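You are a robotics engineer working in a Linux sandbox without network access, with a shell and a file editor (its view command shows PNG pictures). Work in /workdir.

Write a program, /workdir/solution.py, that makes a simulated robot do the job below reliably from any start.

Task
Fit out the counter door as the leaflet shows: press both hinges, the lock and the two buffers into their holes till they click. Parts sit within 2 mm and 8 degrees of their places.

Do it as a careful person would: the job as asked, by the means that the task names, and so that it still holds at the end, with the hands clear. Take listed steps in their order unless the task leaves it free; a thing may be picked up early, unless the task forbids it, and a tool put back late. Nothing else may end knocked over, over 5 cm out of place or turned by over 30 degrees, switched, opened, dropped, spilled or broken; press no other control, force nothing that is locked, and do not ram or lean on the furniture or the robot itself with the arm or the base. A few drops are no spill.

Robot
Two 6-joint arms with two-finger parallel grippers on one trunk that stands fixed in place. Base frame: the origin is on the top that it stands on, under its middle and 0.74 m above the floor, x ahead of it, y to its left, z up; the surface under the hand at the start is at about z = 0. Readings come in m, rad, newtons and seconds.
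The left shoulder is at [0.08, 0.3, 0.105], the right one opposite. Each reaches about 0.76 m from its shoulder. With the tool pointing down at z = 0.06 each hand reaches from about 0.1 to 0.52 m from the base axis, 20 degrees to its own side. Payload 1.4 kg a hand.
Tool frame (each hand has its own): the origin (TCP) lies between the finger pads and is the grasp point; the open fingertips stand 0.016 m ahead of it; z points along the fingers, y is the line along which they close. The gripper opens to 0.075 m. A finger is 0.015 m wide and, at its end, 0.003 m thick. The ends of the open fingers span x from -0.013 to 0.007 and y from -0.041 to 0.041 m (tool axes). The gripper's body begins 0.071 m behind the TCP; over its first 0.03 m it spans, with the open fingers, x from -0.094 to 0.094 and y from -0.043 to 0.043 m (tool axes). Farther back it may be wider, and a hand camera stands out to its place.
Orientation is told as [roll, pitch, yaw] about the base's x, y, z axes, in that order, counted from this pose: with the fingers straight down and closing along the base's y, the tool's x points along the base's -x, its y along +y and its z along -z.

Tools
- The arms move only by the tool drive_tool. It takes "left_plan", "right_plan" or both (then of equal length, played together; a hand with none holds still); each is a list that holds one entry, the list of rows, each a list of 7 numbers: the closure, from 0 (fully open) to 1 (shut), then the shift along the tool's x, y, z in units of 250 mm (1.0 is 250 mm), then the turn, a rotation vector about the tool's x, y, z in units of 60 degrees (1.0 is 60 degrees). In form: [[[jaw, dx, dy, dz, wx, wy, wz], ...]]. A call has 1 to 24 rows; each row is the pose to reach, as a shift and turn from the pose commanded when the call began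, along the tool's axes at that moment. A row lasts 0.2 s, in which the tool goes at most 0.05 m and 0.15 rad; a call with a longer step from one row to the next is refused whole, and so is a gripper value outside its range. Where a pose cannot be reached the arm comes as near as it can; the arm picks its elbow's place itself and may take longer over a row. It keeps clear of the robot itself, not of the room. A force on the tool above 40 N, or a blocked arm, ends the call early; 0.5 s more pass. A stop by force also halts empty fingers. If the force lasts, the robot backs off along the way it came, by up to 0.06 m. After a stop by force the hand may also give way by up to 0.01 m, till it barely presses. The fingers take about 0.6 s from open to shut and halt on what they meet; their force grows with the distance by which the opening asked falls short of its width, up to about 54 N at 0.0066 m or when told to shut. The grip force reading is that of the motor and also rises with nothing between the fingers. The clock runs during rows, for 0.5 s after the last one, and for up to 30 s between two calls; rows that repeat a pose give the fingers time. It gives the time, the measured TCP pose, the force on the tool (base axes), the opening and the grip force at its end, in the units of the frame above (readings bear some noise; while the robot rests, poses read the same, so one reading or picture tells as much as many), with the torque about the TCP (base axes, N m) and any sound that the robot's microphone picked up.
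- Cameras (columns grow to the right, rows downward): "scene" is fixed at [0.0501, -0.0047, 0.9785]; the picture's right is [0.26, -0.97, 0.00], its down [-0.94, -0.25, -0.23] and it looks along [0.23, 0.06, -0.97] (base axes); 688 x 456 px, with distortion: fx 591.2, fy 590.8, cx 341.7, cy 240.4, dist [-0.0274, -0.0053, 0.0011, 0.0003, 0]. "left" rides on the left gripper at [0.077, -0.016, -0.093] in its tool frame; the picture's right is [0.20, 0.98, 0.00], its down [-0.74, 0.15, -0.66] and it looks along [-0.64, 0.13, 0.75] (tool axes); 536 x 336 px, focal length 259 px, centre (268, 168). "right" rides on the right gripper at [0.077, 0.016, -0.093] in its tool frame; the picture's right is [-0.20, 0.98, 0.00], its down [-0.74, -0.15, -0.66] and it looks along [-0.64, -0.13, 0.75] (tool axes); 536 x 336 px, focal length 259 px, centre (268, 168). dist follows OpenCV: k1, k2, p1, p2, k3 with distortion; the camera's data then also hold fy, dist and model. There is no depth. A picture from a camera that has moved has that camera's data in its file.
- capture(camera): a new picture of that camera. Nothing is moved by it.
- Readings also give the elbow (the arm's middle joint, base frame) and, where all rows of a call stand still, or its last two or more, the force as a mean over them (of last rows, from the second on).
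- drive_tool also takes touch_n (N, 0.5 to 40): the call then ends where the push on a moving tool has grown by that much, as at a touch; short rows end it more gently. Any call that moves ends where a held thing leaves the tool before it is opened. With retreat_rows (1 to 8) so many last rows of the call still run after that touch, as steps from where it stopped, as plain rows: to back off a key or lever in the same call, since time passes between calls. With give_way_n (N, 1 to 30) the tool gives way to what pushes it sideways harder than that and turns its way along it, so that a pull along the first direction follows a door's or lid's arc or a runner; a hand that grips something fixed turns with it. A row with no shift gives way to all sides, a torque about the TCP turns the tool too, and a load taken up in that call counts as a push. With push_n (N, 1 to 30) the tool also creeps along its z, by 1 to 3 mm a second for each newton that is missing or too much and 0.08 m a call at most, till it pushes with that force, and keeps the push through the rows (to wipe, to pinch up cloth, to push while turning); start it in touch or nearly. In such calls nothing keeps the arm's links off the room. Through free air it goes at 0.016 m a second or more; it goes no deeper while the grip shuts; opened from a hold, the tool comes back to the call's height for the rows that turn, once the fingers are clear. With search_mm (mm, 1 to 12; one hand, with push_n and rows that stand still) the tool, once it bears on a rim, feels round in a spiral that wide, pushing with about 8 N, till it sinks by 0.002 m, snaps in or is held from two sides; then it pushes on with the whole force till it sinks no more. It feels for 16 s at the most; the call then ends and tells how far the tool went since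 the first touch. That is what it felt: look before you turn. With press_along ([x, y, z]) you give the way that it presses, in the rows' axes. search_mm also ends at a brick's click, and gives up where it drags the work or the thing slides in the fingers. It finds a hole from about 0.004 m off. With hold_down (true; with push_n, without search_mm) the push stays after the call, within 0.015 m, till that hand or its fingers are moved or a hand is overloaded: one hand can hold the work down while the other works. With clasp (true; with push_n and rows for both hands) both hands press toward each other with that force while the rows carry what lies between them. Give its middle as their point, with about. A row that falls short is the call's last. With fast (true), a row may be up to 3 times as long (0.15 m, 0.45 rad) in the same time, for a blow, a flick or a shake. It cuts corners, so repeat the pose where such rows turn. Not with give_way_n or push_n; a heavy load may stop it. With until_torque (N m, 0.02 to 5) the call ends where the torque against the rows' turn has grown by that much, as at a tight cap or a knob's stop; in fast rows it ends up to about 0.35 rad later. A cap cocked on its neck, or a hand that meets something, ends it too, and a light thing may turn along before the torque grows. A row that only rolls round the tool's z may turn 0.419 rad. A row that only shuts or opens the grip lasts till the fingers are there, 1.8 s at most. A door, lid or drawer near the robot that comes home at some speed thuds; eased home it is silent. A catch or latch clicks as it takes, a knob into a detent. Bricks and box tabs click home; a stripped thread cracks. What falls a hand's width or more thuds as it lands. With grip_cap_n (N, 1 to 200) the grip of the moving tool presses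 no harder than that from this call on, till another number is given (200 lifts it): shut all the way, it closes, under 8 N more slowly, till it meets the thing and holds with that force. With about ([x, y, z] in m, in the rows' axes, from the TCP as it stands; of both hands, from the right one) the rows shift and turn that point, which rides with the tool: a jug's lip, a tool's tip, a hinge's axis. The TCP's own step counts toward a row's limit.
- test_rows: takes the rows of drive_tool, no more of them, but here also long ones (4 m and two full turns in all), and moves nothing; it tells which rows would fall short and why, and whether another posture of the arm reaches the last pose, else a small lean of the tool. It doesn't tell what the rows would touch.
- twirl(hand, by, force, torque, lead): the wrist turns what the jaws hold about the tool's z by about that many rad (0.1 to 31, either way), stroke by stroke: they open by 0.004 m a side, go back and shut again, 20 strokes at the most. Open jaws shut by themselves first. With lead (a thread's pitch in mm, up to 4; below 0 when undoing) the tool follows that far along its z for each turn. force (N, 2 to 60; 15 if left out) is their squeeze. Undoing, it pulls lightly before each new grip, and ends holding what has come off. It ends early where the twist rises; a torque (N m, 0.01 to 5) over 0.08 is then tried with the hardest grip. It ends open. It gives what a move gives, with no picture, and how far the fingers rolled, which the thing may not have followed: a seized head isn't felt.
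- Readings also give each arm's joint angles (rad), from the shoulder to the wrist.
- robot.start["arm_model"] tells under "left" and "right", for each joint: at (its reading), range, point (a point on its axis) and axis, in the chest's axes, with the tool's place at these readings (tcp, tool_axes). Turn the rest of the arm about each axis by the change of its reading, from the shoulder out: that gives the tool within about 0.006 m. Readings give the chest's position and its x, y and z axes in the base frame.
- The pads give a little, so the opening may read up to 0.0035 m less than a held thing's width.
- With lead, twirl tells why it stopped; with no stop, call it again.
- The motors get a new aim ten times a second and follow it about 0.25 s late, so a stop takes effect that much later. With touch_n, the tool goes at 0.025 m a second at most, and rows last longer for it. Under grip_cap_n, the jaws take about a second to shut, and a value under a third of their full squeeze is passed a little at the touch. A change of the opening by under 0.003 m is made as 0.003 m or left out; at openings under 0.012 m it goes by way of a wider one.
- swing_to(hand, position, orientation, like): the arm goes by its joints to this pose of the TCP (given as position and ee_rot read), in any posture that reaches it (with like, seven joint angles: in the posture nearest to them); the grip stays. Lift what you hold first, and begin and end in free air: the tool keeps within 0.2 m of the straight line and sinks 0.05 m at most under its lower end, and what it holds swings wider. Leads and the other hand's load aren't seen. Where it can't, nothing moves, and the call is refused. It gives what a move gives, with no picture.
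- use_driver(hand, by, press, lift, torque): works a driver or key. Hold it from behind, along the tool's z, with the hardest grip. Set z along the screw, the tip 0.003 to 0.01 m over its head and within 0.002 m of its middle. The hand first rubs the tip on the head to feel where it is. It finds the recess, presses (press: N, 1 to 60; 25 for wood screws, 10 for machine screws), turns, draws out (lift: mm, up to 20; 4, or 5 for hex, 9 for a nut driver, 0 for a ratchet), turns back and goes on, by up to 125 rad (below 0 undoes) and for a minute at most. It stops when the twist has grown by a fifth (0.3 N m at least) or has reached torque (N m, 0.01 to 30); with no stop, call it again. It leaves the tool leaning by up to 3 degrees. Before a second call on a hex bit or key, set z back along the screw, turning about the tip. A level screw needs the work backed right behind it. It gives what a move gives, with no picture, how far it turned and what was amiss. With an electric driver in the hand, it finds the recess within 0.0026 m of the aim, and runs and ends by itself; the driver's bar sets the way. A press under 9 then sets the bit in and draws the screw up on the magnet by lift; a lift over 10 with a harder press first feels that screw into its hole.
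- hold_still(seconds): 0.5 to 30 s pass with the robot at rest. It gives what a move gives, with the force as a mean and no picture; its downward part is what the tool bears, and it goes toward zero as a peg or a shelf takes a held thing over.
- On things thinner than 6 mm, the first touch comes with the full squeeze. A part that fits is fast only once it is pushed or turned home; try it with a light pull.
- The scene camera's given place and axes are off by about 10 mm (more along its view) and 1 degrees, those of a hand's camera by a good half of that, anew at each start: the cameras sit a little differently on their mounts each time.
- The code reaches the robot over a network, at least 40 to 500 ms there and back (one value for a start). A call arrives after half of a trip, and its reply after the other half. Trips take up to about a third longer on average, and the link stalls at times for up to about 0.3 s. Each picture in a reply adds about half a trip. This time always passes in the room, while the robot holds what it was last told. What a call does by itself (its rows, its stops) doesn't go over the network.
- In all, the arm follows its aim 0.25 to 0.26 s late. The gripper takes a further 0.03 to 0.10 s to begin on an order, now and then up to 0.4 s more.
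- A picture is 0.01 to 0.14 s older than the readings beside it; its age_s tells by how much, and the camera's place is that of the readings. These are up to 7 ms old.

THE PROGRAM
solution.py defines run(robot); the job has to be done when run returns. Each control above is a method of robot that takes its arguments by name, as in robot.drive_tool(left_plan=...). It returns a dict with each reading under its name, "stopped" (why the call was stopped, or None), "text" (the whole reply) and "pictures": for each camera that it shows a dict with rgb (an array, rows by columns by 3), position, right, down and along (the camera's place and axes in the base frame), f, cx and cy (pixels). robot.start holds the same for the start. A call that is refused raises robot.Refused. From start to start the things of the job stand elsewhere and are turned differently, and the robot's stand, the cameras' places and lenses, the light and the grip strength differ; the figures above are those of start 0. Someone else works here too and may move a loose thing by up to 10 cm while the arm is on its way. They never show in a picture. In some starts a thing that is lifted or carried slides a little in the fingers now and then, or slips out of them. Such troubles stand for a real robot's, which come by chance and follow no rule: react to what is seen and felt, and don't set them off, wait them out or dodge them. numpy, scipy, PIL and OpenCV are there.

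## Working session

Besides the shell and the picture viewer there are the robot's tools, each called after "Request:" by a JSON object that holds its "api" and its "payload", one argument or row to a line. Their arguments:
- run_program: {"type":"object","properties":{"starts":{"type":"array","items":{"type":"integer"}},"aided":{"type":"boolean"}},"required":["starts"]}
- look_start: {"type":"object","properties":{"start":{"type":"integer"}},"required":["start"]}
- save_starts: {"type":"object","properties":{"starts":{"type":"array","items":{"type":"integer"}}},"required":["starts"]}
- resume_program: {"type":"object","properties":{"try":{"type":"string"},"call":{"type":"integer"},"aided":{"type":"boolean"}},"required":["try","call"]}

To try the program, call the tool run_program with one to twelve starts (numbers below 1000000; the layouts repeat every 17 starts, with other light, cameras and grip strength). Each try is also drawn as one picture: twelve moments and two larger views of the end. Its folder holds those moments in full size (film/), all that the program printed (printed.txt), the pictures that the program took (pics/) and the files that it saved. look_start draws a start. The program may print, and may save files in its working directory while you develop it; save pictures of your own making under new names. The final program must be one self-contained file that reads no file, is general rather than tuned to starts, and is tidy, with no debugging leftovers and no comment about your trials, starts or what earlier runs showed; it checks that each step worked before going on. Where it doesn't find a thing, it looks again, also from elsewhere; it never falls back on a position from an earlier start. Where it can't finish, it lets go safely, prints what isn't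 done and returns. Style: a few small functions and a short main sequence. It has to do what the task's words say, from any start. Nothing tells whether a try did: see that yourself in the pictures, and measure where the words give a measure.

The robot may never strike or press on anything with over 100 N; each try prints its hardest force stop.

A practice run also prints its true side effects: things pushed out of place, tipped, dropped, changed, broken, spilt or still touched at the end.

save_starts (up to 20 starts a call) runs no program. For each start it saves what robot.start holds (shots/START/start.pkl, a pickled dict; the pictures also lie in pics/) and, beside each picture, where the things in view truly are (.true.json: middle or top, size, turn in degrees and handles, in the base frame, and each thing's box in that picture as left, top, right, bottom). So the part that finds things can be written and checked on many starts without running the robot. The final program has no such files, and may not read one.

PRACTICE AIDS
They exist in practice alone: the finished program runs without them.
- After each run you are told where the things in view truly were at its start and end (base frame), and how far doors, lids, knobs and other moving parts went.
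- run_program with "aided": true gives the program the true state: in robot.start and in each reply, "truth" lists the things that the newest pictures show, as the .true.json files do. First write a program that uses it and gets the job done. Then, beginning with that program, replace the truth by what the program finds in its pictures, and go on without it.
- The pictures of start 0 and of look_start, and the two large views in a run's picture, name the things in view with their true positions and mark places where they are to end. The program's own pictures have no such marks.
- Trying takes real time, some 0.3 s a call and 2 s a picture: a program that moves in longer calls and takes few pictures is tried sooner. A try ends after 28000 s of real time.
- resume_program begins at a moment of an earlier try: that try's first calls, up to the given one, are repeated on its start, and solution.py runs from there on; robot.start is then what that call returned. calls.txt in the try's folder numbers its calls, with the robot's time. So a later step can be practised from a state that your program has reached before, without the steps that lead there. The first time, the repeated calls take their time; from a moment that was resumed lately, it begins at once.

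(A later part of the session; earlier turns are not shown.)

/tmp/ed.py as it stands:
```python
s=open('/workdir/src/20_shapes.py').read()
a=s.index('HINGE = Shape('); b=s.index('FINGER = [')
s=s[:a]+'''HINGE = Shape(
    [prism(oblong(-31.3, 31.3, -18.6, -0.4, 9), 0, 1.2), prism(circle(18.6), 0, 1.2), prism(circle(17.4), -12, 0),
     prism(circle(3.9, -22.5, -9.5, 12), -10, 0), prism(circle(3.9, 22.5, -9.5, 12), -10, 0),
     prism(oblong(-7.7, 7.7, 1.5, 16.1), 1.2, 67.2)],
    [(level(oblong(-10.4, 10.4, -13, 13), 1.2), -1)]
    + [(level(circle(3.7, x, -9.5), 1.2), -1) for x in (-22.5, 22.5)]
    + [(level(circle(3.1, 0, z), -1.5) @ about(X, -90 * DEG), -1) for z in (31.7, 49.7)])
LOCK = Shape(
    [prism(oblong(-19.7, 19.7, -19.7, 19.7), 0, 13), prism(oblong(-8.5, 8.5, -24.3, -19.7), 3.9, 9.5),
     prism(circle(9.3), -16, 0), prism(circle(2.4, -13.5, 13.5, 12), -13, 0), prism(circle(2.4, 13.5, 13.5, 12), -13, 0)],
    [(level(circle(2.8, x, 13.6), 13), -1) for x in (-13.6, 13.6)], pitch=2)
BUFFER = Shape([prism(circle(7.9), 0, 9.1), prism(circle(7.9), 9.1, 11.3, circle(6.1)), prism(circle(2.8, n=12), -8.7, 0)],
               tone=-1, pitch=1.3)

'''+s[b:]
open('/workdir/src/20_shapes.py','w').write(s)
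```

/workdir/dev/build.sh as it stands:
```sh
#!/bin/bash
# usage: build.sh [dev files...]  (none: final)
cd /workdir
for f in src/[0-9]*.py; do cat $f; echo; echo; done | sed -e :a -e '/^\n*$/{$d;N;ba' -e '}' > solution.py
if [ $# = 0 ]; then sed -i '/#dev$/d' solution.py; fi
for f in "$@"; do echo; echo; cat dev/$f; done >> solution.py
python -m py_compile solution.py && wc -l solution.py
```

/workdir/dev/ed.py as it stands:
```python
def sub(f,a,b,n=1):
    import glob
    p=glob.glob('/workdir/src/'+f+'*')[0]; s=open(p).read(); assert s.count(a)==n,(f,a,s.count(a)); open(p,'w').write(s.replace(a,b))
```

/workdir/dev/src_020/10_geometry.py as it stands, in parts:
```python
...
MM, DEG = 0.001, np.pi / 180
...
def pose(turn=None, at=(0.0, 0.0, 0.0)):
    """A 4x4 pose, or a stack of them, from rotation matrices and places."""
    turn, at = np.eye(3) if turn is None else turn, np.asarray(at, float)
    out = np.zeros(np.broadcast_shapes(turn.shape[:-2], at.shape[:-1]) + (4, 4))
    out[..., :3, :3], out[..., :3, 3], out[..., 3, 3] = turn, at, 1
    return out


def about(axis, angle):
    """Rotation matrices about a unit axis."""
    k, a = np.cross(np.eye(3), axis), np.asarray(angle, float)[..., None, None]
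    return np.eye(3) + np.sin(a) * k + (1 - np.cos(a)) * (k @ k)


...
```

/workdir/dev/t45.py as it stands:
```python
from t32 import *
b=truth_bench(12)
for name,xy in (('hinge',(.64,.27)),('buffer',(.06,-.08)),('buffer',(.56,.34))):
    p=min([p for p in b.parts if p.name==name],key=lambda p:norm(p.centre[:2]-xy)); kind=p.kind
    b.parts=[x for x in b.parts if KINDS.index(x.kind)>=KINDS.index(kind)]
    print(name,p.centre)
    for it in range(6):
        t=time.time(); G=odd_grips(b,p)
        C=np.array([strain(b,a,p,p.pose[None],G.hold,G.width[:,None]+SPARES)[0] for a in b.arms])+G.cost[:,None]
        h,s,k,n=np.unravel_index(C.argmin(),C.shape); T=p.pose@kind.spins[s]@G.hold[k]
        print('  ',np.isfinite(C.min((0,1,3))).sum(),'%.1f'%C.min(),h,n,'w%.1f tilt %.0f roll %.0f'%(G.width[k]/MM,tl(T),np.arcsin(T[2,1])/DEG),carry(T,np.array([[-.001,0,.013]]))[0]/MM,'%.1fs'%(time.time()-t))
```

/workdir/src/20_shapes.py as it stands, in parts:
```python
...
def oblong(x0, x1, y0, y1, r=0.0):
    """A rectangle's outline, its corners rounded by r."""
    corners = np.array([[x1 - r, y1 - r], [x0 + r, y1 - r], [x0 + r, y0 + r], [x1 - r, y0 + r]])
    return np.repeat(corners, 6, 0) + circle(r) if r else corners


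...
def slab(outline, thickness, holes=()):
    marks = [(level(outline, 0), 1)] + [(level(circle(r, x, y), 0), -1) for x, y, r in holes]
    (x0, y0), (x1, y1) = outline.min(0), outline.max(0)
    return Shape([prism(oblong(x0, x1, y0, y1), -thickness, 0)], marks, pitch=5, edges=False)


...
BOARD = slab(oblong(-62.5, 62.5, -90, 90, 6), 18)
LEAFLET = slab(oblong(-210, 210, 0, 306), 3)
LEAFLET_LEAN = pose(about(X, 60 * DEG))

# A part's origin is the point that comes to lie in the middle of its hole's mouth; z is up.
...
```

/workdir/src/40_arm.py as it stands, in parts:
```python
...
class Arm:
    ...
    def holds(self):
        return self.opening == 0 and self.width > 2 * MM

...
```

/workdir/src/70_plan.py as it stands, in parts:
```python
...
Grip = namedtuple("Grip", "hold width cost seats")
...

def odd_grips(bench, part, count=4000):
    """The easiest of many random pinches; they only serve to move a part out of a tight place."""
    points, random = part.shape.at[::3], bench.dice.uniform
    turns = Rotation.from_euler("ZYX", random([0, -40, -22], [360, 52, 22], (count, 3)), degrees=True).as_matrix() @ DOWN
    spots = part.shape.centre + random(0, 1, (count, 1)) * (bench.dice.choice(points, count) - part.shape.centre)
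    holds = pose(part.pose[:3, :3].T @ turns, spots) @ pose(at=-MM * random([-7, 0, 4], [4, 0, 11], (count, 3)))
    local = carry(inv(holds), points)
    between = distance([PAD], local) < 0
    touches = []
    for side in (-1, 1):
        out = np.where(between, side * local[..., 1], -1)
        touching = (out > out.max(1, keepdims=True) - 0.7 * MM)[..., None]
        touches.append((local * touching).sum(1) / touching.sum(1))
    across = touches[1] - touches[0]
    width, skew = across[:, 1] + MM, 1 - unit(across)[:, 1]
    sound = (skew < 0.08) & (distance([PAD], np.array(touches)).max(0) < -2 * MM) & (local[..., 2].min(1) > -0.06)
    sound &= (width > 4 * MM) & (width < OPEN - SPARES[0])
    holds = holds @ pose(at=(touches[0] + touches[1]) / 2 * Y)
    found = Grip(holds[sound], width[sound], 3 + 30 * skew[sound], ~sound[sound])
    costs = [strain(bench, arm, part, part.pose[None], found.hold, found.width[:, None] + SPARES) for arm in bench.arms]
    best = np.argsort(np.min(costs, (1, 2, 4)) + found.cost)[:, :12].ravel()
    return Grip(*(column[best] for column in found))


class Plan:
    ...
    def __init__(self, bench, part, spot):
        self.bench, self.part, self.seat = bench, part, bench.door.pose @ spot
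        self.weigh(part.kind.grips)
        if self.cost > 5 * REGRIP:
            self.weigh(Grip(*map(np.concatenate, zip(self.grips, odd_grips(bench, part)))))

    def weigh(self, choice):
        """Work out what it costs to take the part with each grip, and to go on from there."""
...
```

```bash
cd /workdir/dev; python - <<'E'
from ed import sub
sub('70','''def odd_grips(bench, part, count=4000):
    """The easiest of many random pinches; they only serve to move a part out of a tight place."""
    points, random = part.shape.at[::3], bench.dice.uniform
''','''def pinches(part, dice, count=1500):
    """Random grips from above whose pads meet the part on opposite sides."""
    points, random = part.shape.at[::3], dice.uniform
''')
sub('70','bench.dice.choice(points, count)','dice.choice(points, count)')
sub('70','''    found = Grip(holds[sound], width[sound], 3 + 30 * skew[sound], ~sound[sound])
    costs =''','''    return Grip(holds[sound], width[sound], 3 + 30 * skew[sound], ~sound[sound])


def joined(*choices):
    return Grip(*map(np.concatenate, zip(*choices)))


def odd_grips(bench, part):
    """The easiest of many pinches; they only serve to move a part out of a tight place."""
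    found = joined(*[pinches(part, bench.dice) for _ in range(24 // len(part.kind.spins))])
    costs =''')
sub('70','self.weigh(Grip(*map(np.concatenate, zip(self.grips, odd_grips(bench, part)))))','self.weigh(joined(self.grips, odd_grips(bench, part)))')
sub('20','''LEAFLET = slab(oblong(-210, 210, 0, 306), 3)
LEAFLET_LEAN = pose(about(X, 60 * DEG))
''','')
E
grep -n "LEAFLET" ../src/*; python t45.py; python t32.py 12 3| cut -c1-200
```

```text
hinge [0.64 0.27 0.01]
   12 5.0 0 0 w45.7 tilt -31 roll 3 [634.73 253.82  21.67] 2.0s
   12 8.0 0 0 w18.4 tilt -36 roll 11 [635.15 286.49  14.54] 2.0s
   12 6.8 0 0 w46.2 tilt -26 roll 14 [638.57 242.63  16.17] 2.0s
   12 7.0 0 0 w26.1 tilt -28 roll 8 [637.07 243.67  28.13] 2.0s
   12 7.1 0 0 w19.0 tilt 33 roll -11 [630.58 306.65   9.14] 2.1s
   11 6.5 0 0 w27.6 tilt -34 roll 12 [636.38 243.04  26.25] 1.6s
buffer [ 0.06 -0.08  0.01]
   12 7.7 1 0 w6.3 tilt -40 roll 5 [ 56.4  -75.9   15.89] 2.5s
   15 7.6 1 0 w6.0 tilt -28 roll 2 [ 55.56 -75.3   15.51] 2.6s
   8 9.1 1 0 w16.5 tilt -28 roll 3 [ 54.87 -72.69   8.75] 2.4s
   13 7.2 1 0 w16.5 tilt -29 roll 2 [ 54.26 -73.78  10.47] 2.0s
   8 8.0 1 0 w6.0 tilt -29 roll 6 [ 54.97 -74.94  17.88] 2.2s
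   10 7.2 1 0 w6.2 tilt -35 roll 5 [ 54.1  -73.31  17.05] 2.1s
buffer [0.56 0.34 0.01]
   15 4.8 0 0 w16.2 tilt -22 roll 1 [564.98 344.56   8.44] 0.5s
   13 5.2 0 0 w16.6 tilt -19 roll -6 [564.7  341.85   6.15] 0.6s
   12 4.6 0 0 w16.4 tilt -20 roll -1 [566.97 344.62   5.43] 0.5s
   14 4.8 0 0 w6.1 tilt -20 roll 2 [563.76 342.2   15.25] 0.5s
   12 4.9 0 0 w16.4 tilt -23 roll -3 [567.04 345.14   6.92] 0.5s
   13 4.7 0 0 w16.4 tilt -20 roll 1 [564.39 342.44   8.52] 0.5s
[183, 114, 24]
12 hinge [0.64 0.27] t106 26.6 l -31/96 o60 | 29.7 l -36/72 o32 5s
12 hinge [ 0.22 -0.19] t91 15.9 r -31/60 o32 | 15.7 r -31/60 o32 1s
12 lock [ 0.14 -0.08] t0 2.9 l -15/-15 o53 0s
12 buffer [0.56 0.34] t180 33.3 l -15/165 o30 | 32.2 l -15/165 o30 15s
12 buffer [ 0.06 -0.08] t180 36.3 r -27/153 o20 | 35.9 r -29/151 o20 17s
3 hinge [0.38 0.25] t0 2.0 l -15/-15 o32 | 2.7 l -15/-15 o32 0s
3 hinge [ 0.36 -0.26] t0 3.1 r -15/-15 o32 | 3.3 r -15/-15 o32 0s
3 lock [ 0.27 -0.23] t0 2.3 r -15/-15 o53 0s
3 buffer [0.27 0.32] t180 32.0 l -12/168 o31 | 31.2 l -11/169 o30 16s
3 buffer [ 0.33 -0.33] t90 21.8 r -13/-94 o36 | 21.0 r -6/86 o36 4s
```

```bash
cd /workdir; dev/build.sh wrap.py; cp solution.py dev/sol022.py; cd dev; cat t40.py | head -40
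```

```text
1832 solution.py
from t32 import *
def log(*a,fit=None): print(*a)
b=truth_bench(4); kind=KINDS[0]; p=b.kin(kind)[0]; P=Plan(b,p,kind.spots[0]); arm,hold,o=P.first_grip()
seat=b.door.pose@kind.spots[0]; p.grasp=p.in_hand=inv(hold); arm.load=p; arm.opening=0; arm.width=.017
arm.q=arm.aim=arm.solve(raised(seat,.03)@hold)
def play(aims,**k):
    a=np.vstack([arm.aim,aims]); T=arm.plain(a); st=untwist(inv(T[:-1])@T[1:]); print('  rows',len(aims),norm(st[:,:3],axis=1).max().round(3),norm(st[:,3:],axis=1).max().round(3))
    arm.aim=aims[-1]; arm.q=arm.aim+DROOP; T=arm.tool(); h=(T@inv(hold)-seat)[2,3]
    if h<FLOOR[0]: arm.q=arm.solve(raised(T,FLOOR[0]-h))
arm.play=play; FLOOR=[.014]
rim=gauge(arm,seat); FLOOR=[.012]; print(hop(arm,seat,rim))
print(recognise(b,kind,[],p.centre)[0], varied(np.zeros((0,6)),3,arm.q,unit((arm.tool(np.zeros((0,6)),np.zeros((0,6)))@arm.mount)[:,:3,3]-p.centre)))
for k in KINDS:
    p=mkpart(k.name,b.door.pose@k.spots[0]); a,h,o=fingertips_on(b,p); print(a.hand,tl(h),o)
```

Request:
{"api": "run_program", "payload": {
  "starts": [44,46,47,48,50,54,55,63]
}}

```text
start 44: the program ran to its end; ended at 1549 s after 566 calls; force stops 0; side effects: none; picture: runs/022_start44/film.png
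truly, at the start (base frame, m): counter door blank middle [0.255, -0.037, 0.009], turned -94.0 degrees; concealed hinge middle [0.367, 0.218, 0.046], turned 0.0 degrees; concealed hinge middle [0.357, -0.315, 0.046], turned 177.0 degrees; brass cupboard lock middle [0.27, -0.288, 0.016], turned -3.0 degrees; door buffer middle [0.329, 0.329, 0.008], turned 42.0 degrees; door buffer middle [0.418, -0.352, 0.008], turned 169.0 degrees; lock parts board middle [0.317, -0.313, 0.009], turned -93.0 degrees; hinge parts board middle [0.327, 0.217, 0.009], turned -90.0 degrees; counter door leaflet middle [0.573, -0.038, 0.133], turned -93.0 degrees
truly, at the end (base frame, m): counter door blank middle [0.254, -0.037, 0.009], turned -94.0 degrees; concealed hinge middle [0.34, 0.052, 0.046], turned -94.0 degrees; concealed hinge middle [0.326, -0.138, 0.046], turned -95.0 degrees; brass cupboard lock middle [0.179, -0.031, 0.016], turned -94.0 degrees; door buffer middle [0.183, 0.107, 0.019], turned 8.0 degrees; door buffer middle [0.162, -0.168, 0.019], turned 14.0 degrees; lock parts board middle [0.316, -0.313, 0.009], turned -93.0 degrees
Trying again: stopped in row 5 (left hand): the held thing left the tool; the commanded pose is now the measured one
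Trying again: the buffer slipped out
cpu 152 s, pictures 113

start 46: the program ran to its end; ended at 2865 s after 1001 calls; force stops 0; side effects: none; picture: runs/022_start46/film.png
truly, at the start (base frame, m): counter door blank middle [0.265, 0.105, 0.009], turned 146.0 degrees; concealed hinge middle [0.637, 0.271, 0.01], turned -168.0 degrees; concealed hinge middle [0.218, -0.192, 0.018], turned -163.0 degrees; brass cupboard lock middle [0.138, -0.076, 0.016], turned -51.0 degrees; door buffer middle [0.562, 0.34, 0.01], turned -19.0 degrees; door buffer middle [0.058, -0.078, 0.01], turned 49.0 degrees; hinge parts board middle [0.52, 0.279, 0.009], turned -135.0 degrees; counter door leaflet middle [0.521, -0.09, 0.133], turned -134.0 degrees; lock parts board middle [0.151, -0.128, 0.009], turned -141.0 degrees
truly, at the end (base frame, m): counter door blank middle [0.265, 0.105, 0.009], turned 146.0 degrees; concealed hinge middle [0.584, 0.233, 0.026], turned 176.0 degrees; concealed hinge middle [0.299, -0.014, 0.046], turned 146.0 degrees; brass cupboard lock middle [0.138, -0.076, 0.016], turned -51.0 degrees; door buffer middle [0.562, 0.34, 0.01], turned -19.0 degrees; door buffer middle [0.058, -0.078, 0.01], turned 49.0 degrees; hinge parts board middle [0.515, 0.278, 0.009], turned -138.0 degrees; lock parts board middle [0.151, -0.128, 0.009], turned -141.0 degrees
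Trying again: stopped in row 6 (left hand): the held thing left the tool; the commanded pose is now the measured one
Trying again: the hinge is not where it was
Trying again: the hinge is not where it was
Trying again: the hinge is not where it was
call limit
cpu 891 s, pictures 270

start 47: the program ran to its end; ended at 1229 s after 459 calls; force stops 0; side effects: none; picture: runs/022_start47/film.png
truly, at the start (base frame, m): counter door blank middle [0.253, 0.053, 0.009], turned -169.0 degrees; concealed hinge middle [0.36, 0.315, 0.046], turned 0.0 degrees; concealed hinge middle [0.367, -0.243, 0.046], turned 170.0 degrees; brass cupboard lock middle [0.284, -0.206, 0.016], turned -10.0 degrees; door buffer middle [0.217, 0.359, 0.008], turned 105.0 degrees; door buffer middle [0.272, -0.262, 0.019], turned -100.0 degrees; hinge parts board middle [0.32, 0.315, 0.009], turned -90.0 degrees; lock parts board middle [0.328, -0.236, 0.009], turned -100.0 degrees; counter door leaflet middle [0.569, 0.035, 0.133], turned -90.0 degrees
truly, at the end (base frame, m): counter door blank middle [0.252, 0.053, 0.009], turned -169.0 degrees; concealed hinge middle [0.361, -0.007, 0.046], turned -169.0 degrees; concealed hinge middle [0.174, -0.042, 0.046], turned -169.0 degrees; brass cupboard lock middle [0.238, 0.128, 0.016], turned -170.0 degrees; door buffer middle [0.373, 0.159, 0.019], turned 58.0 degrees; door buffer middle [0.102, 0.107, 0.019], turned -31.0 degrees; hinge parts board middle [0.321, 0.313, 0.009], turned -89.0 degrees
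cpu 137 s, pictures 91

start 48: the program ran to its end; ended at 1411 s after 469 calls; force stops 0; side effects: none; picture: runs/022_start48/film.png
truly, at the start (base frame, m): counter door blank middle [0.3, 0.028, 0.009], turned -3.0 degrees; concealed hinge middle [0.36, 0.231, 0.046], turned 0.0 degrees; concealed hinge middle [0.36, -0.305, 0.046], turned 180.0 degrees; brass cupboard lock middle [0.221, -0.255, 0.015], turned 28.0 degrees; door buffer middle [0.209, -0.366, 0.008], turned 144.0 degrees; lock parts board middle [0.32, -0.305, 0.009], turned -90.0 degrees; hinge parts board middle [0.32, 0.23, 0.009], turned -90.0 degrees; counter door leaflet middle [0.577, -0.045, 0.133], turned -90.0 degrees
truly, at the end (base frame, m): counter door blank middle [0.299, 0.028, 0.009], turned -3.0 degrees; concealed hinge middle [0.398, 0.101, 0.046], turned -3.0 degrees; concealed hinge middle [0.209, 0.112, 0.046], turned -3.0 degrees; brass cupboard lock middle [0.295, -0.048, 0.016], turned -3.0 degrees; door buffer middle [0.432, -0.061, 0.019], turned 162.0 degrees; door buffer middle [0.157, -0.046, 0.019], turned -76.0 degrees; lock parts board middle [0.32, -0.305, 0.009], turned -90.0 degrees; hinge parts board middle [0.32, 0.23, 0.009], turned -90.0 degrees
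cpu 132 s, pictures 92

start 50: the program ran to its end; ended at 1227 s after 458 calls; force stops 0; side effects: none; picture: runs/022_start50/film.png
truly, at the start (base frame, m): counter door blank middle [0.25, -0.028, 0.009], turned -175.0 degrees; concealed hinge middle [0.351, 0.243, 0.046], turned -7.0 degrees; concealed hinge middle [0.36, -0.255, 0.046], turned -180.0 degrees; brass cupboard lock middle [0.272, -0.232, 0.016], turned 0.0 degrees; door buffer middle [0.361, -0.327, 0.008], turned -126.0 degrees; lock parts board middle [0.32, -0.255, 0.009], turned -90.0 degrees; hinge parts board middle [0.311, 0.247, 0.009], turned -97.0 degrees; counter door leaflet middle [0.577, -0.031, 0.133], turned -91.0 degrees
truly, at the end (base frame, m): counter door blank middle [0.25, -0.028, 0.009], turned -175.0 degrees; concealed hinge middle [0.162, -0.114, 0.046], turned -175.0 degrees; concealed hinge middle [0.351, -0.099, 0.046], turned -175.0 degrees; brass cupboard lock middle [0.244, 0.048, 0.016], turned -176.0 degrees; door buffer middle [0.381, 0.064, 0.019], turned 107.0 degrees; door buffer middle [0.106, 0.042, 0.019], turned 47.0 degrees; hinge parts board middle [0.311, 0.247, 0.009], turned -97.0 degrees; lock parts board middle [0.319, -0.255, 0.009], turned -90.0 degrees
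cpu 135 s, pictures 91

start 54: the program ran to its end; ended at 1464 s after 485 calls; force stops 0; side effects: none; picture: runs/022_start54/film.png
truly, at the start (base frame, m): counter door blank middle [0.254, 0.014, 0.009], turned -24.0 degrees; concealed hinge middle [0.377, 0.253, 0.046], turned 2.0 degrees; concealed hinge middle [0.36, -0.255, 0.046], turned -180.0 degrees; brass cupboard lock middle [0.272, -0.232, 0.016], turned 0.0 degrees; door buffer middle [0.265, 0.319, 0.01], turned 12.0 degrees; door buffer middle [0.326, -0.333, 0.008], turned -106.0 degrees; hinge parts board middle [0.337, 0.251, 0.009], turned -88.0 degrees; lock parts board middle [0.32, -0.255, 0.009], turned -90.0 degrees; counter door leaflet middle [0.575, -0.049, 0.133], turned -90.0 degrees
truly, at the end (base frame, m): counter door blank middle [0.254, 0.013, 0.009], turned -24.0 degrees; concealed hinge middle [0.2, 0.124, 0.046], turned -24.0 degrees; concealed hinge middle [0.373, 0.046, 0.046], turned -24.0 degrees; brass cupboard lock middle [0.223, -0.056, 0.016], turned -24.0 degrees; door buffer middle [0.346, -0.118, 0.019], turned 43.0 degrees; door buffer middle [0.095, -0.005, 0.019], turned 8.0 degrees; lock parts board middle [0.319, -0.255, 0.009], turned -90.0 degrees
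Trying again: the buffer is not where it was
cpu 139 s, pictures 97

start 55: the program ran to its end; ended at 1266 s after 459 calls; force stops 0; side effects: none; picture: runs/022_start55/film.png
truly, at the start (base frame, m): counter door blank middle [0.279, -0.088, 0.009], turned 12.0 degrees; concealed hinge middle [0.379, 0.228, 0.046], turned 6.0 degrees; concealed hinge middle [0.384, -0.357, 0.046], turned 161.0 degrees; brass cupboard lock middle [0.308, -0.308, 0.016], turned -19.0 degrees; door buffer middle [0.257, 0.321, 0.008], turned 164.0 degrees; door buffer middle [0.212, -0.274, 0.008], turned 72.0 degrees; lock parts board middle [0.346, -0.344, 0.009], turned -109.0 degrees; hinge parts board middle [0.339, 0.224, 0.009], turned -84.0 degrees; counter door leaflet middle [0.568, -0.027, 0.133], turned -90.0 degrees
truly, at the end (base frame, m): counter door blank middle [0.278, -0.088, 0.009], turned 12.0 degrees; concealed hinge middle [0.356, 0.008, 0.046], turned 11.0 degrees; concealed hinge middle [0.169, -0.03, 0.046], turned 11.0 degrees; brass cupboard lock middle [0.293, -0.163, 0.016], turned 12.0 degrees; door buffer middle [0.159, -0.196, 0.019], turned -57.0 degrees; door buffer middle [0.43, -0.141, 0.019], turned 163.0 degrees; lock parts board middle [0.346, -0.344, 0.009], turned -108.0 degrees
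cpu 134 s, pictures 92

start 63: the program ran to its end; ended at 1604 s after 576 calls; force stops 0; side effects: none; picture: runs/022_start63/film.png
truly, at the start (base frame, m): counter door blank middle [0.265, 0.105, 0.009], turned 146.0 degrees; concealed hinge middle [0.637, 0.271, 0.01], turned -168.0 degrees; concealed hinge middle [0.218, -0.192, 0.018], turned -163.0 degrees; brass cupboard lock middle [0.138, -0.076, 0.016], turned -51.0 degrees; door buffer middle [0.562, 0.34, 0.01], turned -19.0 degrees; door buffer middle [0.058, -0.078, 0.01], turned 49.0 degrees; hinge parts board middle [0.52, 0.279, 0.009], turned -135.0 degrees; counter door leaflet middle [0.521, -0.09, 0.133], turned -134.0 degrees; lock parts board middle [0.151, -0.128, 0.009], turned -141.0 degrees
truly, at the end (base frame, m): counter door blank middle [0.265, 0.105, 0.009], turned 146.0 degrees; concealed hinge middle [0.299, -0.013, 0.046], turned 146.0 degrees; concealed hinge middle [0.142, 0.093, 0.046], turned 146.0 degrees; brass cupboard lock middle [0.307, 0.168, 0.016], turned 146.0 degrees; door buffer middle [0.196, 0.25, 0.019], turned -151.0 degrees; door buffer middle [0.425, 0.096, 0.019], turned 146.0 degrees
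cpu 267 s, pictures 115
```

```bash
cd /workdir; grep -v "bear\|sunk\|hop\|  fit\|  door\|peak" runs/022_start46/log.txt | cut -c1-200 | head -120
```

```text
122 t292   inspect hinge [ 0.215 -0.189  0.018] tilt 93 0.43 [  0.4   0.5   0.4 193.1 145.6 186.9]
135 t348   inspect hinge [0.631 0.275 0.01 ] tilt 107 0.48 [  0.4   0.5   0.5 179.  177.4 191. ]
147 t405   inspect hinge [ 0.215 -0.189  0.018] tilt 92 0.43 [  0.4   0.4   0.4 181.9 195.5 198.8]
149 t436   inspect hinge [0.628 0.212 0.039] tilt 0 0.0 []
172 t478   inspect hinge [ 0.215 -0.189  0.018] tilt 90 0.43 [  0.4   0.4   0.4 184.8 160.2 198.2]
181 t521   inspect lock [ 0.135 -0.073  0.017] tilt 0 0.56 [  0.5   0.5   0.5 136.8 132.8 159.5]
193 t566   inspect buffer [0.557 0.342 0.008] tilt 179 0.79 [ 0.7  0.7  0.7 50.3 32.5 64.1]
205 t600   inspect buffer [ 0.056 -0.074  0.011] tilt 179 0.67 [ 0.5  0.7  0.5 54.9 55.2 25.6]
205 t600 plan hinge
205 t600 pick hinge left cost 15.1 tilts -45 45 0.032
213 t628   see part 0.55 [-1.6 -0.5 -3.9]
217 t648   there [ 0.2 -0.8  0.3 -3.4 -1.9 -0. ] [-0.7, 1.3, -0.4]
221 t653   in hand 0 [0.402 0.184 0.501] [-0.  -0.  -0.  -1.1  0.3 -0.9] 0.0173
221 t653   lay [0.32  0.33  0.013] tilt 0
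225 t662   in hand 0 [0.6   0.576 0.652] [-0.1 -0.   0.  -1.   0.1 -0.9] 0.0173
238 t688   inspect hinge [0.318 0.326 0.039] tilt 0 0.64 [  0.6   0.6   0.6 212.6 207.4 175.1]
238 t688 plan hinge
238 t688 pick hinge left cost 2.5 tilts -15 -15 0.032
242 t709   see part 0.57 [ 0.121 -0.208 -0.008]
244 t719   there [-0.116 -0.314 -0.039 -0.664  0.197 -0.811] [-0.1, -0.2, -0.2]
248 t724   in hand 0 [0.525 0.462 0.564] [ 0.073 -0.012 -0.012  0.06  -0.497  0.077] 0.0143
251 t731   in hand 0 [0.481 0.383 0.516] [ 0.057 -0.007 -0.011  0.104 -0.387  0.105] 0.0143
256 t758   gauge [-0.536  0.213  0.72 ] 5 [0.0, 0.6, 1.6]
258 t759   in hand 0 [0.424 0.311 0.49 ] [ 0.013 -0.003 -0.006  0.014  0.015  0.019] 0.0143
267 t803     !  snap
268 t804   firm [ 0.3  0.1  0.1  0.9  1.7 -1.1] F[-1.3, 0.1, 18.8] heard: snap
282 t835   home? (np.float64(0.5242017156878093), np.float32(535.82056))
282 t835 plan hinge
282 t835 pick hinge left cost 30.1 tilts -29 89 0.067
289 t853   see part 0.40 [-0.8 -0.8 -2.9]
293 t874   there [-0.4 -0.2  0.  -0.7  2.4 -1.5] [0.2, 0.4, 0.0]
297 t879   in hand 0 [0.201 0.156 0.306] [-0.    -0.002 -0.003  0.363  0.065  0.302] 0.0453
297 t879   lay [0.261 0.108 0.037] tilt 107
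299 t883     ! stopped in row 6 (left hand): the held thing left the tool; the commanded pose is now the measured one 
300 t884 Trying again: stopped in row 6 (left hand): the held thing left the tool; the commanded pose is now the measured one
312 t908   inspect hinge [0.525 0.2   0.04 ] tilt 0 0.25 [  0.2   0.3   0.2  84.9 119.5 163.9]
333 t970   inspect hinge [0.577 0.24  0.018] tilt 89 0.32 [  0.2   0.4   0.3 141.2 121.2 125.9]
343 t1013   inspect hinge [0.557 0.24  0.019] tilt 96 0.45 [  0.5   0.5   0.4 100.9 113.8 134.4]
343 t1013 plan hinge
343 t1013 pick hinge left cost 20.8 tilts -35 60 0.074
347 t1050   see part 0.15 [ 0.2 -1.9 -0.5]
347 t1050 Trying again: the hinge is not where it was
359 t1075   inspect hinge [0.577 0.237 0.018] tilt 91 0.37 [  0.3   0.3   0.5 154.4 151.6 121.3]
381 t1140   inspect hinge [0.578 0.236 0.018] tilt 93 0.32 [  0.2   0.2   0.4 116.7 124.  142.4]
392 t1191   inspect hinge [0.556 0.236 0.018] tilt 93 0.35 [  0.3   0.4   0.3 132.7 112.3 128.2]
414 t1252   inspect hinge [0.557 0.231 0.018] tilt 93 0.37 [  0.5   0.2   0.3 122.  140.1 130.5]
473 t1393   inspect hinge [ 0.297 -0.011  0.047] tilt 0 0.4 [  0.4   0.4   0.4 194.4 184.9 153.1]
482 t1433   inspect hinge [0.612 0.238 0.026] tilt 79 0.31 [  0.3   0.4   0.3 176.8 224.9 169.8]
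492 t1474   inspect hinge [0.574 0.236 0.019] tilt 94 0.31 [  0.4   0.2   0.3 130.3 132.5 135.9]
561 t1638   inspect hinge [0.556 0.248 0.018] tilt 91 0.39 [  0.3   0.5   0.3 123.3 109.3 129.7]
561 t1638 plan hinge
561 t1638 pick hinge left cost 20.8 tilts -29 62 0.067
565 t1674   see part 0.25 [ 0.3 -0.9  1. ]
565 t1674 Trying again: the hinge is not where it was
577 t1697   inspect hinge [0.557 0.247 0.018] tilt 95 0.41 [  0.3   0.3   0.6 130.2 125.1 134.7]
601 t1772   inspect hinge [0.577 0.236 0.018] tilt 94 0.33 [  0.3   0.4   0.3 148.3  95.8 130.7]
624 t1839   inspect hinge [0.577 0.236 0.019] tilt 92 0.32 [  0.3   0.3   0.3 140.3 103.4 134.8]
633 t1884   inspect hinge [0.558 0.239 0.019] tilt 92 0.29 [  0.3   0.3   0.3 131.8 140.2 152.6]
693 t2025   inspect hinge [0.556 0.239 0.019] tilt 92 0.33 [  0.3   0.2   0.4 148.8 130.1 119.3]
703 t2068   inspect hinge [0.578 0.231 0.01 ] tilt 107 0.32 [  0.4   0.3   0.3 131.8 122.5 103.8]
768 t2208   inspect hinge [0.557 0.244 0.019] tilt 93 0.35 [  0.3   0.6   0.2 128.7 110.6 149.5]
835 t2362   inspect hinge [0.556 0.238 0.018] tilt 92 0.37 [  0.3   0.2   0.6 126.5 126.9 112.1]
835 t2362 plan hinge
835 t2362 pick hinge left cost 21.6 tilts -24 69 0.073
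839 t2400   see part 0.16 [-0.8  5.1  2.5]
839 t2400 Trying again: the hinge is not where it was
851 t2426   inspect hinge [0.558 0.236 0.019] tilt 96 0.34 [  0.4   0.4   0.3 145.5 135.3 138.7]
873 t2490   inspect hinge [0.569 0.236 0.018] tilt 93 0.36 [  0.3   0.5   0.2 116.6 127.  112.2]
882 t2537   inspect hinge [0.558 0.238 0.017] tilt 93 0.36 [  0.3   0.4   0.3 137.6 136.5 125.1]
906 t2611   inspect hinge [0.556 0.24  0.019] tilt 95 0.34 [  0.3   0.3   0.4 145.8 137.  126.1]
967 t2756   inspect hinge [0.557 0.232 0.018] tilt 96 0.36 [  0.2   0.2   0.6 135.8 140.8 136.5]
977 t2795   inspect hinge [0.557 0.236 0.019] tilt 96 0.34 [  0.5   0.2   0.3 150.1 133.2 128.4]
1001 t2865 call limit
1001 t2865 cpu 891 s, pictures 270
```

```bash
cd /workdir; grep -h "bear [123]\|touch\|press \|firm\|home?\|  ! " runs/022_start4[478]/log.txt | cut -c1-200 | head -120
```

```text
186 t512    bear 15 [-0.1  3.4  2.   0.6  0.4 -0.3] [-1.2, -0.5, 13.1] [ 338.4 -142.1   63.4]
187 t517     !  snap
187 t517    bear 22 [ 0.1  4.6  3.   1.2  0.6 -0.1] [0.6, -0.7, 19.3] [ 338.9 -143.1   61.2]
188 t518   firm [ 0.702  0.307  0.261 -0.71   0.511 -0.465] F[0.6, -0.7, 19.3] heard: snap
201 t547   home? (np.float64(0.5955135889964038), np.float32(556.31226))
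229 t636    bear 15 [ 0.1  3.7  2.6  0.3 -0.2  0.2] [0.3, 1.5, 13.9] [353.3  48.6  79.3]
230 t641     !  snap
230 t641    bear 22 [-0.   5.9  3.   1.4 -0.5  0.1] [-2.7, 1.6, 19.3] [353.5  49.3  77.4]
231 t642   firm [ 0.6 -0.3 -0.3  1.1  0.6 -0.2] F[-2.7, 1.6, 19.3] heard: snap
243 t667   home? (np.float64(0.7058175415558761), np.float32(563.8281))
310 t901    bear 15 [-0.2  2.6  1.7  0.9 -3.   0.1] [-0.2, -1.3, 11.1] [184.6 -34.1  37. ]
311 t906     !  snap
311 t906    bear 22 [-0.2  4.   2.9  1.4 -4.5 -0.1] [0.2, -0.9, 18.5] [183.5 -34.1  33.9]
312 t907   firm [-0.1  0.7  0.4 -0.3 -0.3 -1.9] F[0.2, -0.9, 18.5] heard: snap
323 t927   home? (np.float64(0.5405491240160023), np.float32(442.8206))
337 t962     ! stopped in row 5 (left hand): the held thing left the tool; the commanded pose is now the measured one 
389 t1076     ! stopped in row 7 (left hand): the force on the tool changed by as much as was asked; the commanded pose now lies on the row's line, as far along as the tool got 
439 t1224   touch [ 0.  -0.2 -0.   0.8 -1.8 -0.7]
441 t1234     !  snap
441 t1234    bear 15 [-0.   2.1  2.  -0.1 -0.   0.1] [-1.1, -0.5, 11.3] [187.6 108.6  43.7]
442 t1235   press left 0.0 tilt -10 [ 0.  -0.3 -0.   1.2 -0.9  0.3] F[-1.1, -0.5, 11.3] heard: snap
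453 t1254   home? (np.float64(0.875570183428056), np.float32(181.83725))
493 t1358     ! stopped in row 9 (right hand): the held thing left the tool; the commanded pose is now the measured one 
549 t1509   touch [ 0.3  0.2 -0.1  0.2 -0.8 -1.5]
551 t1519     !  snap
551 t1519    bear 15 [ 0.1  1.5  2.1 -0.3 -0.4  0. ] [-1.4, 0.0, 13.9] [ 169.5 -172.5   44.2]
552 t1520   press right 0.0 tilt -10 [ 0.1  0.  -0.4 -1.  -0.8 -0.5] F[-1.4, 0.0, 13.9] heard: snap
562 t1538   home? (np.float64(0.8236953725300454), np.float32(187.93573))
185 t485    bear 15 [-0.2  2.9  2.1  2.1  0.4  0.1] [-0.1, -1.0, 13.7] [167.7 -56.8  62. ]
186 t490     !  snap
186 t490    bear 22 [ 0.2  3.7  3.9  2.7  0.6 -0. ] [0.6, 0.2, 19.5] [169.1 -57.7  60.5]
187 t491   firm [-0.6  0.2  0.1 -0.2 -0.7  1.1] F[0.6, 0.2, 19.5] heard: snap
199 t514   home? (np.float64(0.6168188886297686), np.float32(484.23672))
231 t620     !  snap
231 t620    bear 15 [ 0.   4.2  2.4  2.  -0.2  0. ] [0.3, 0.4, 12.8] [353.7 -18.6  56.8]
232 t621   firm [0.6 0.2 0.4 1.  0.2 0.1] F[0.3, 0.4, 12.8] heard: snap
247 t654   home? (np.float64(0.6529862718005675), np.float32(535.3606))
302 t809    bear 15 [-0.1  2.2  2.1 -2.2  1.1  0.1] [0.7, -0.7, 13.3] [232.1 123.6  33.4]
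303 t814     !  snap
303 t814    bear 22 [ 0.2  3.4  2.7 -2.8  1.7  0.2] [3.1, -1.6, 20.1] [231.1 122.8  31.6]
304 t815   firm [ 0.  -0.2 -0.   0.3  1.6 -1. ] F[3.1, -1.6, 20.1] heard: snap
316 t835   home? (np.float64(0.5510425632681829), np.float32(436.71564))
344 t922    bear 15 [ 0.1  4.3  2.1  1.7  3.2 -0.2] [-0.1, -0.5, 14.4] [ 94.3 104.8  31. ]
345 t928    bear 22 [-0.1  6.2  3.5  2.1  4.7 -0.2] [0.0, -0.8, 21.0] [ 92.3 104.   30. ]
346 t933    bear 28 [ 0.   7.3  4.6  2.5  5.9 -0.3] [-0.9, -0.4, 24.5] [ 92.4 101.4  25.1]
347 t938    bear 32 [-0.2  8.9  5.1  2.9  6.8 -0.4] [0.7, -1.0, 31.0] [ 90.3 100.8  23.1]
348 t939   firm [ 0.9 -1.2 -0.7 -0.3  0.1  1. ] F[0.7, -1.0, 31.0] 
360 t970   touch [ 0.701 -0.415  0.114  0.032 -0.635 -0.663]
362 t981     !  snap
362 t981    bear 15 [ 0.1  1.5  2.2 -1.4 -2.3  0.2] [0.4, -0.4, 13.6] [ 94.6 106.4  43.3]
363 t982   press left 0.0 tilt 0 [ 0.242 -0.478  0.02  -0.769 -0.255  0.312] F[0.4, -0.4, 13.6] heard: snap
373 t999   home? (np.float64(0.8682969745783929), np.float32(199.80249))
439 t1182   touch [-0.821 -0.094  0.052  0.031  0.551 -0.092]
441 t1193    bear 15 [0.1 3.6 1.8 1.2 1.1 0. ] [-0.7, -0.8, 12.6] [367.  159.6  42.1]
442 t1198     !  snap
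442 t1198    bear 22 [-0.   5.2  3.3  1.5  0.8 -0.1] [-1.4, -0.4, 20.8] [366.8 159.1  41.2]
443 t1199   press left 0.0 tilt -10 [-1.9 -0.   0.2  0.9  0.6  1.3] F[-1.4, -0.4, 20.8] heard: snap
454 t1217   home? (np.float64(0.8383274431287835), np.float32(182.28433))
197 t602    bear 15 [ 0.   3.8  2.4  2.  -0.2  0. ] [-1.4, 0.0, 11.5] [384.  107.2  61.1]
198 t607     !  snap
198 t607    bear 22 [ 0.1  5.8  3.4  3.3 -0.4  0.1] [-0.3, 0.5, 19.6] [382.7 106.4  58.6]
199 t608   firm [-0.3 -0.2 -0.4  0.  -1.   0.1] F[-0.3, 0.5, 19.6] heard: snap
212 t645   home? (np.float64(0.6579398363396137), np.float32(513.92914))
246 t769    bear 15 [-0.1  4.4  2.9  2.4  0.4 -0. ] [-0.1, 0.3, 14.3] [194.4 117.5  59.3]
247 t774     !  snap
247 t774    bear 22 [-0.1  6.3  4.4  3.4  0.5 -0.1] [-0.3, -0.4, 20.8] [193.6 116.4  56.7]
248 t775   firm [ 0.221  0.06  -0.108 -0.314  0.677  0.021] F[-0.3, -0.4, 20.8] heard: snap
263 t811   home? (np.float64(0.6980942852611336), np.float32(466.18488))
294 t916    bear 15 [-0.1  3.3  2.1 -1.2 -1.2 -0.1] [0.3, -0.2, 13.2] [280.8 -45.6  31.6]
295 t921     !  snap
295 t921    bear 22 [-0.   4.8  3.  -1.5 -1.8  0.1] [2.0, 1.4, 19.4] [281.1 -45.7  28.8]
296 t922   firm [ 0.1  0.1 -0.2  0.7  1.8 -2.1] F[2.0, 1.4, 19.4] heard: snap
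307 t946   home? (np.float64(0.5943635725146814), np.float32(416.00226))
324 t992     ! stopped in row 9 (left hand): the force on the tool changed by as much as was asked; the commanded pose now lies on the row's line, as far along as the tool got 
374 t1143   touch [-0.1 -0.7  0.  -0.4  0.4 -1.3]
376 t1154    bear 15 [-0.1  4.3  2.7  3.9  0.3 -0.2] [-0.8, -0.6, 12.1] [409.6 -65.   40.5]
377 t1159     !  snap
377 t1159    bear 22 [-0.1  6.5  3.9  6.2  0.1 -0.1] [-1.5, -1.2, 20.5] [409.  -64.8  38.5]
378 t1160   press right 0.0 tilt -20 [-0.1 -1.2 -0.1  1.4  1.5 -0.5] F[-1.5, -1.2, 20.5] heard: snap
389 t1185   home? (np.float64(0.8520116843093284), np.float32(186.68651))
449 t1354   touch [ 0.1 -0.6  0.1 -2.7 -0.6 -0.8]
451 t1365    bear 15 [-0.1  2.9  2.6  4.2  0.5 -0.2] [0.7, 0.5, 13.1] [139.7 -50.4  43.9]
452 t1371     !  snap
452 t1371    bear 22 [-0.2  3.7  4.1  6.3  0.7 -0.3] [-0.1, 0.2, 20.6] [137.5 -51.2  40.8]
453 t1372   press right 0.0 tilt -20 [ 0.  -1.7  0.1 -1.8 -0.   0.6] F[-0.1, 0.2, 20.6] heard: snap
465 t1398   home? (np.float64(0.7282622375779487), np.float32(186.29352))
```

```bash
cd /workdir/dev; cat fits.py; python fits.py 22 46 60 122-135 289-343
```

```text
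# usage: fits.py RUN START half call-range...   shows logged fits
from lib import *
f=f'/workdir/runs/{int(sys.argv[1]):03d}_start{sys.argv[2]}/log.pkl'; L=pickle.load(open(f,'rb')); half=int(sys.argv[3]); ims=[]
R=[list(map(int,a.split('-'))) for a in sys.argv[4:]]
for N in L['notes']:
    if 'marks' not in N or not any(r[0]<=N['call']<=r[-1] for r in R): continue
    if (' door ' in N['text'])!=(half==0): continue
    for n,px,c in N['marks']:
        im=cv2.imdecode(list(L['calls'][n][2]['pictures'].values())[0]['rgb'],1)[:,:,::-1]; im=(255*(im/255.)**0.6).astype('u1'); o=np.zeros(2); sc=1
        if half: o=c.round()-half; sc=130/half; im=cv2.resize(cv2.warpAffine(im,np.array([[1,0,-o[0]],[0,1,-o[1]]],float),(2*half,2*half)),(260,260),interpolation=cv2.INTER_CUBIC)
        im=np.ascontiguousarray(im)
        for p in px: cv2.circle(im,tuple((((p-o+.5)*sc-.5)*16).astype(int)),10,(0,255,0),-1,16,4)
        w=N['text'].split(); ims.append(text(im,' '.join([w[0]]+w[2:5])))
montage(ims[:30],6 if half else 3,'../v/m.png'); print(len(ims))
17
```

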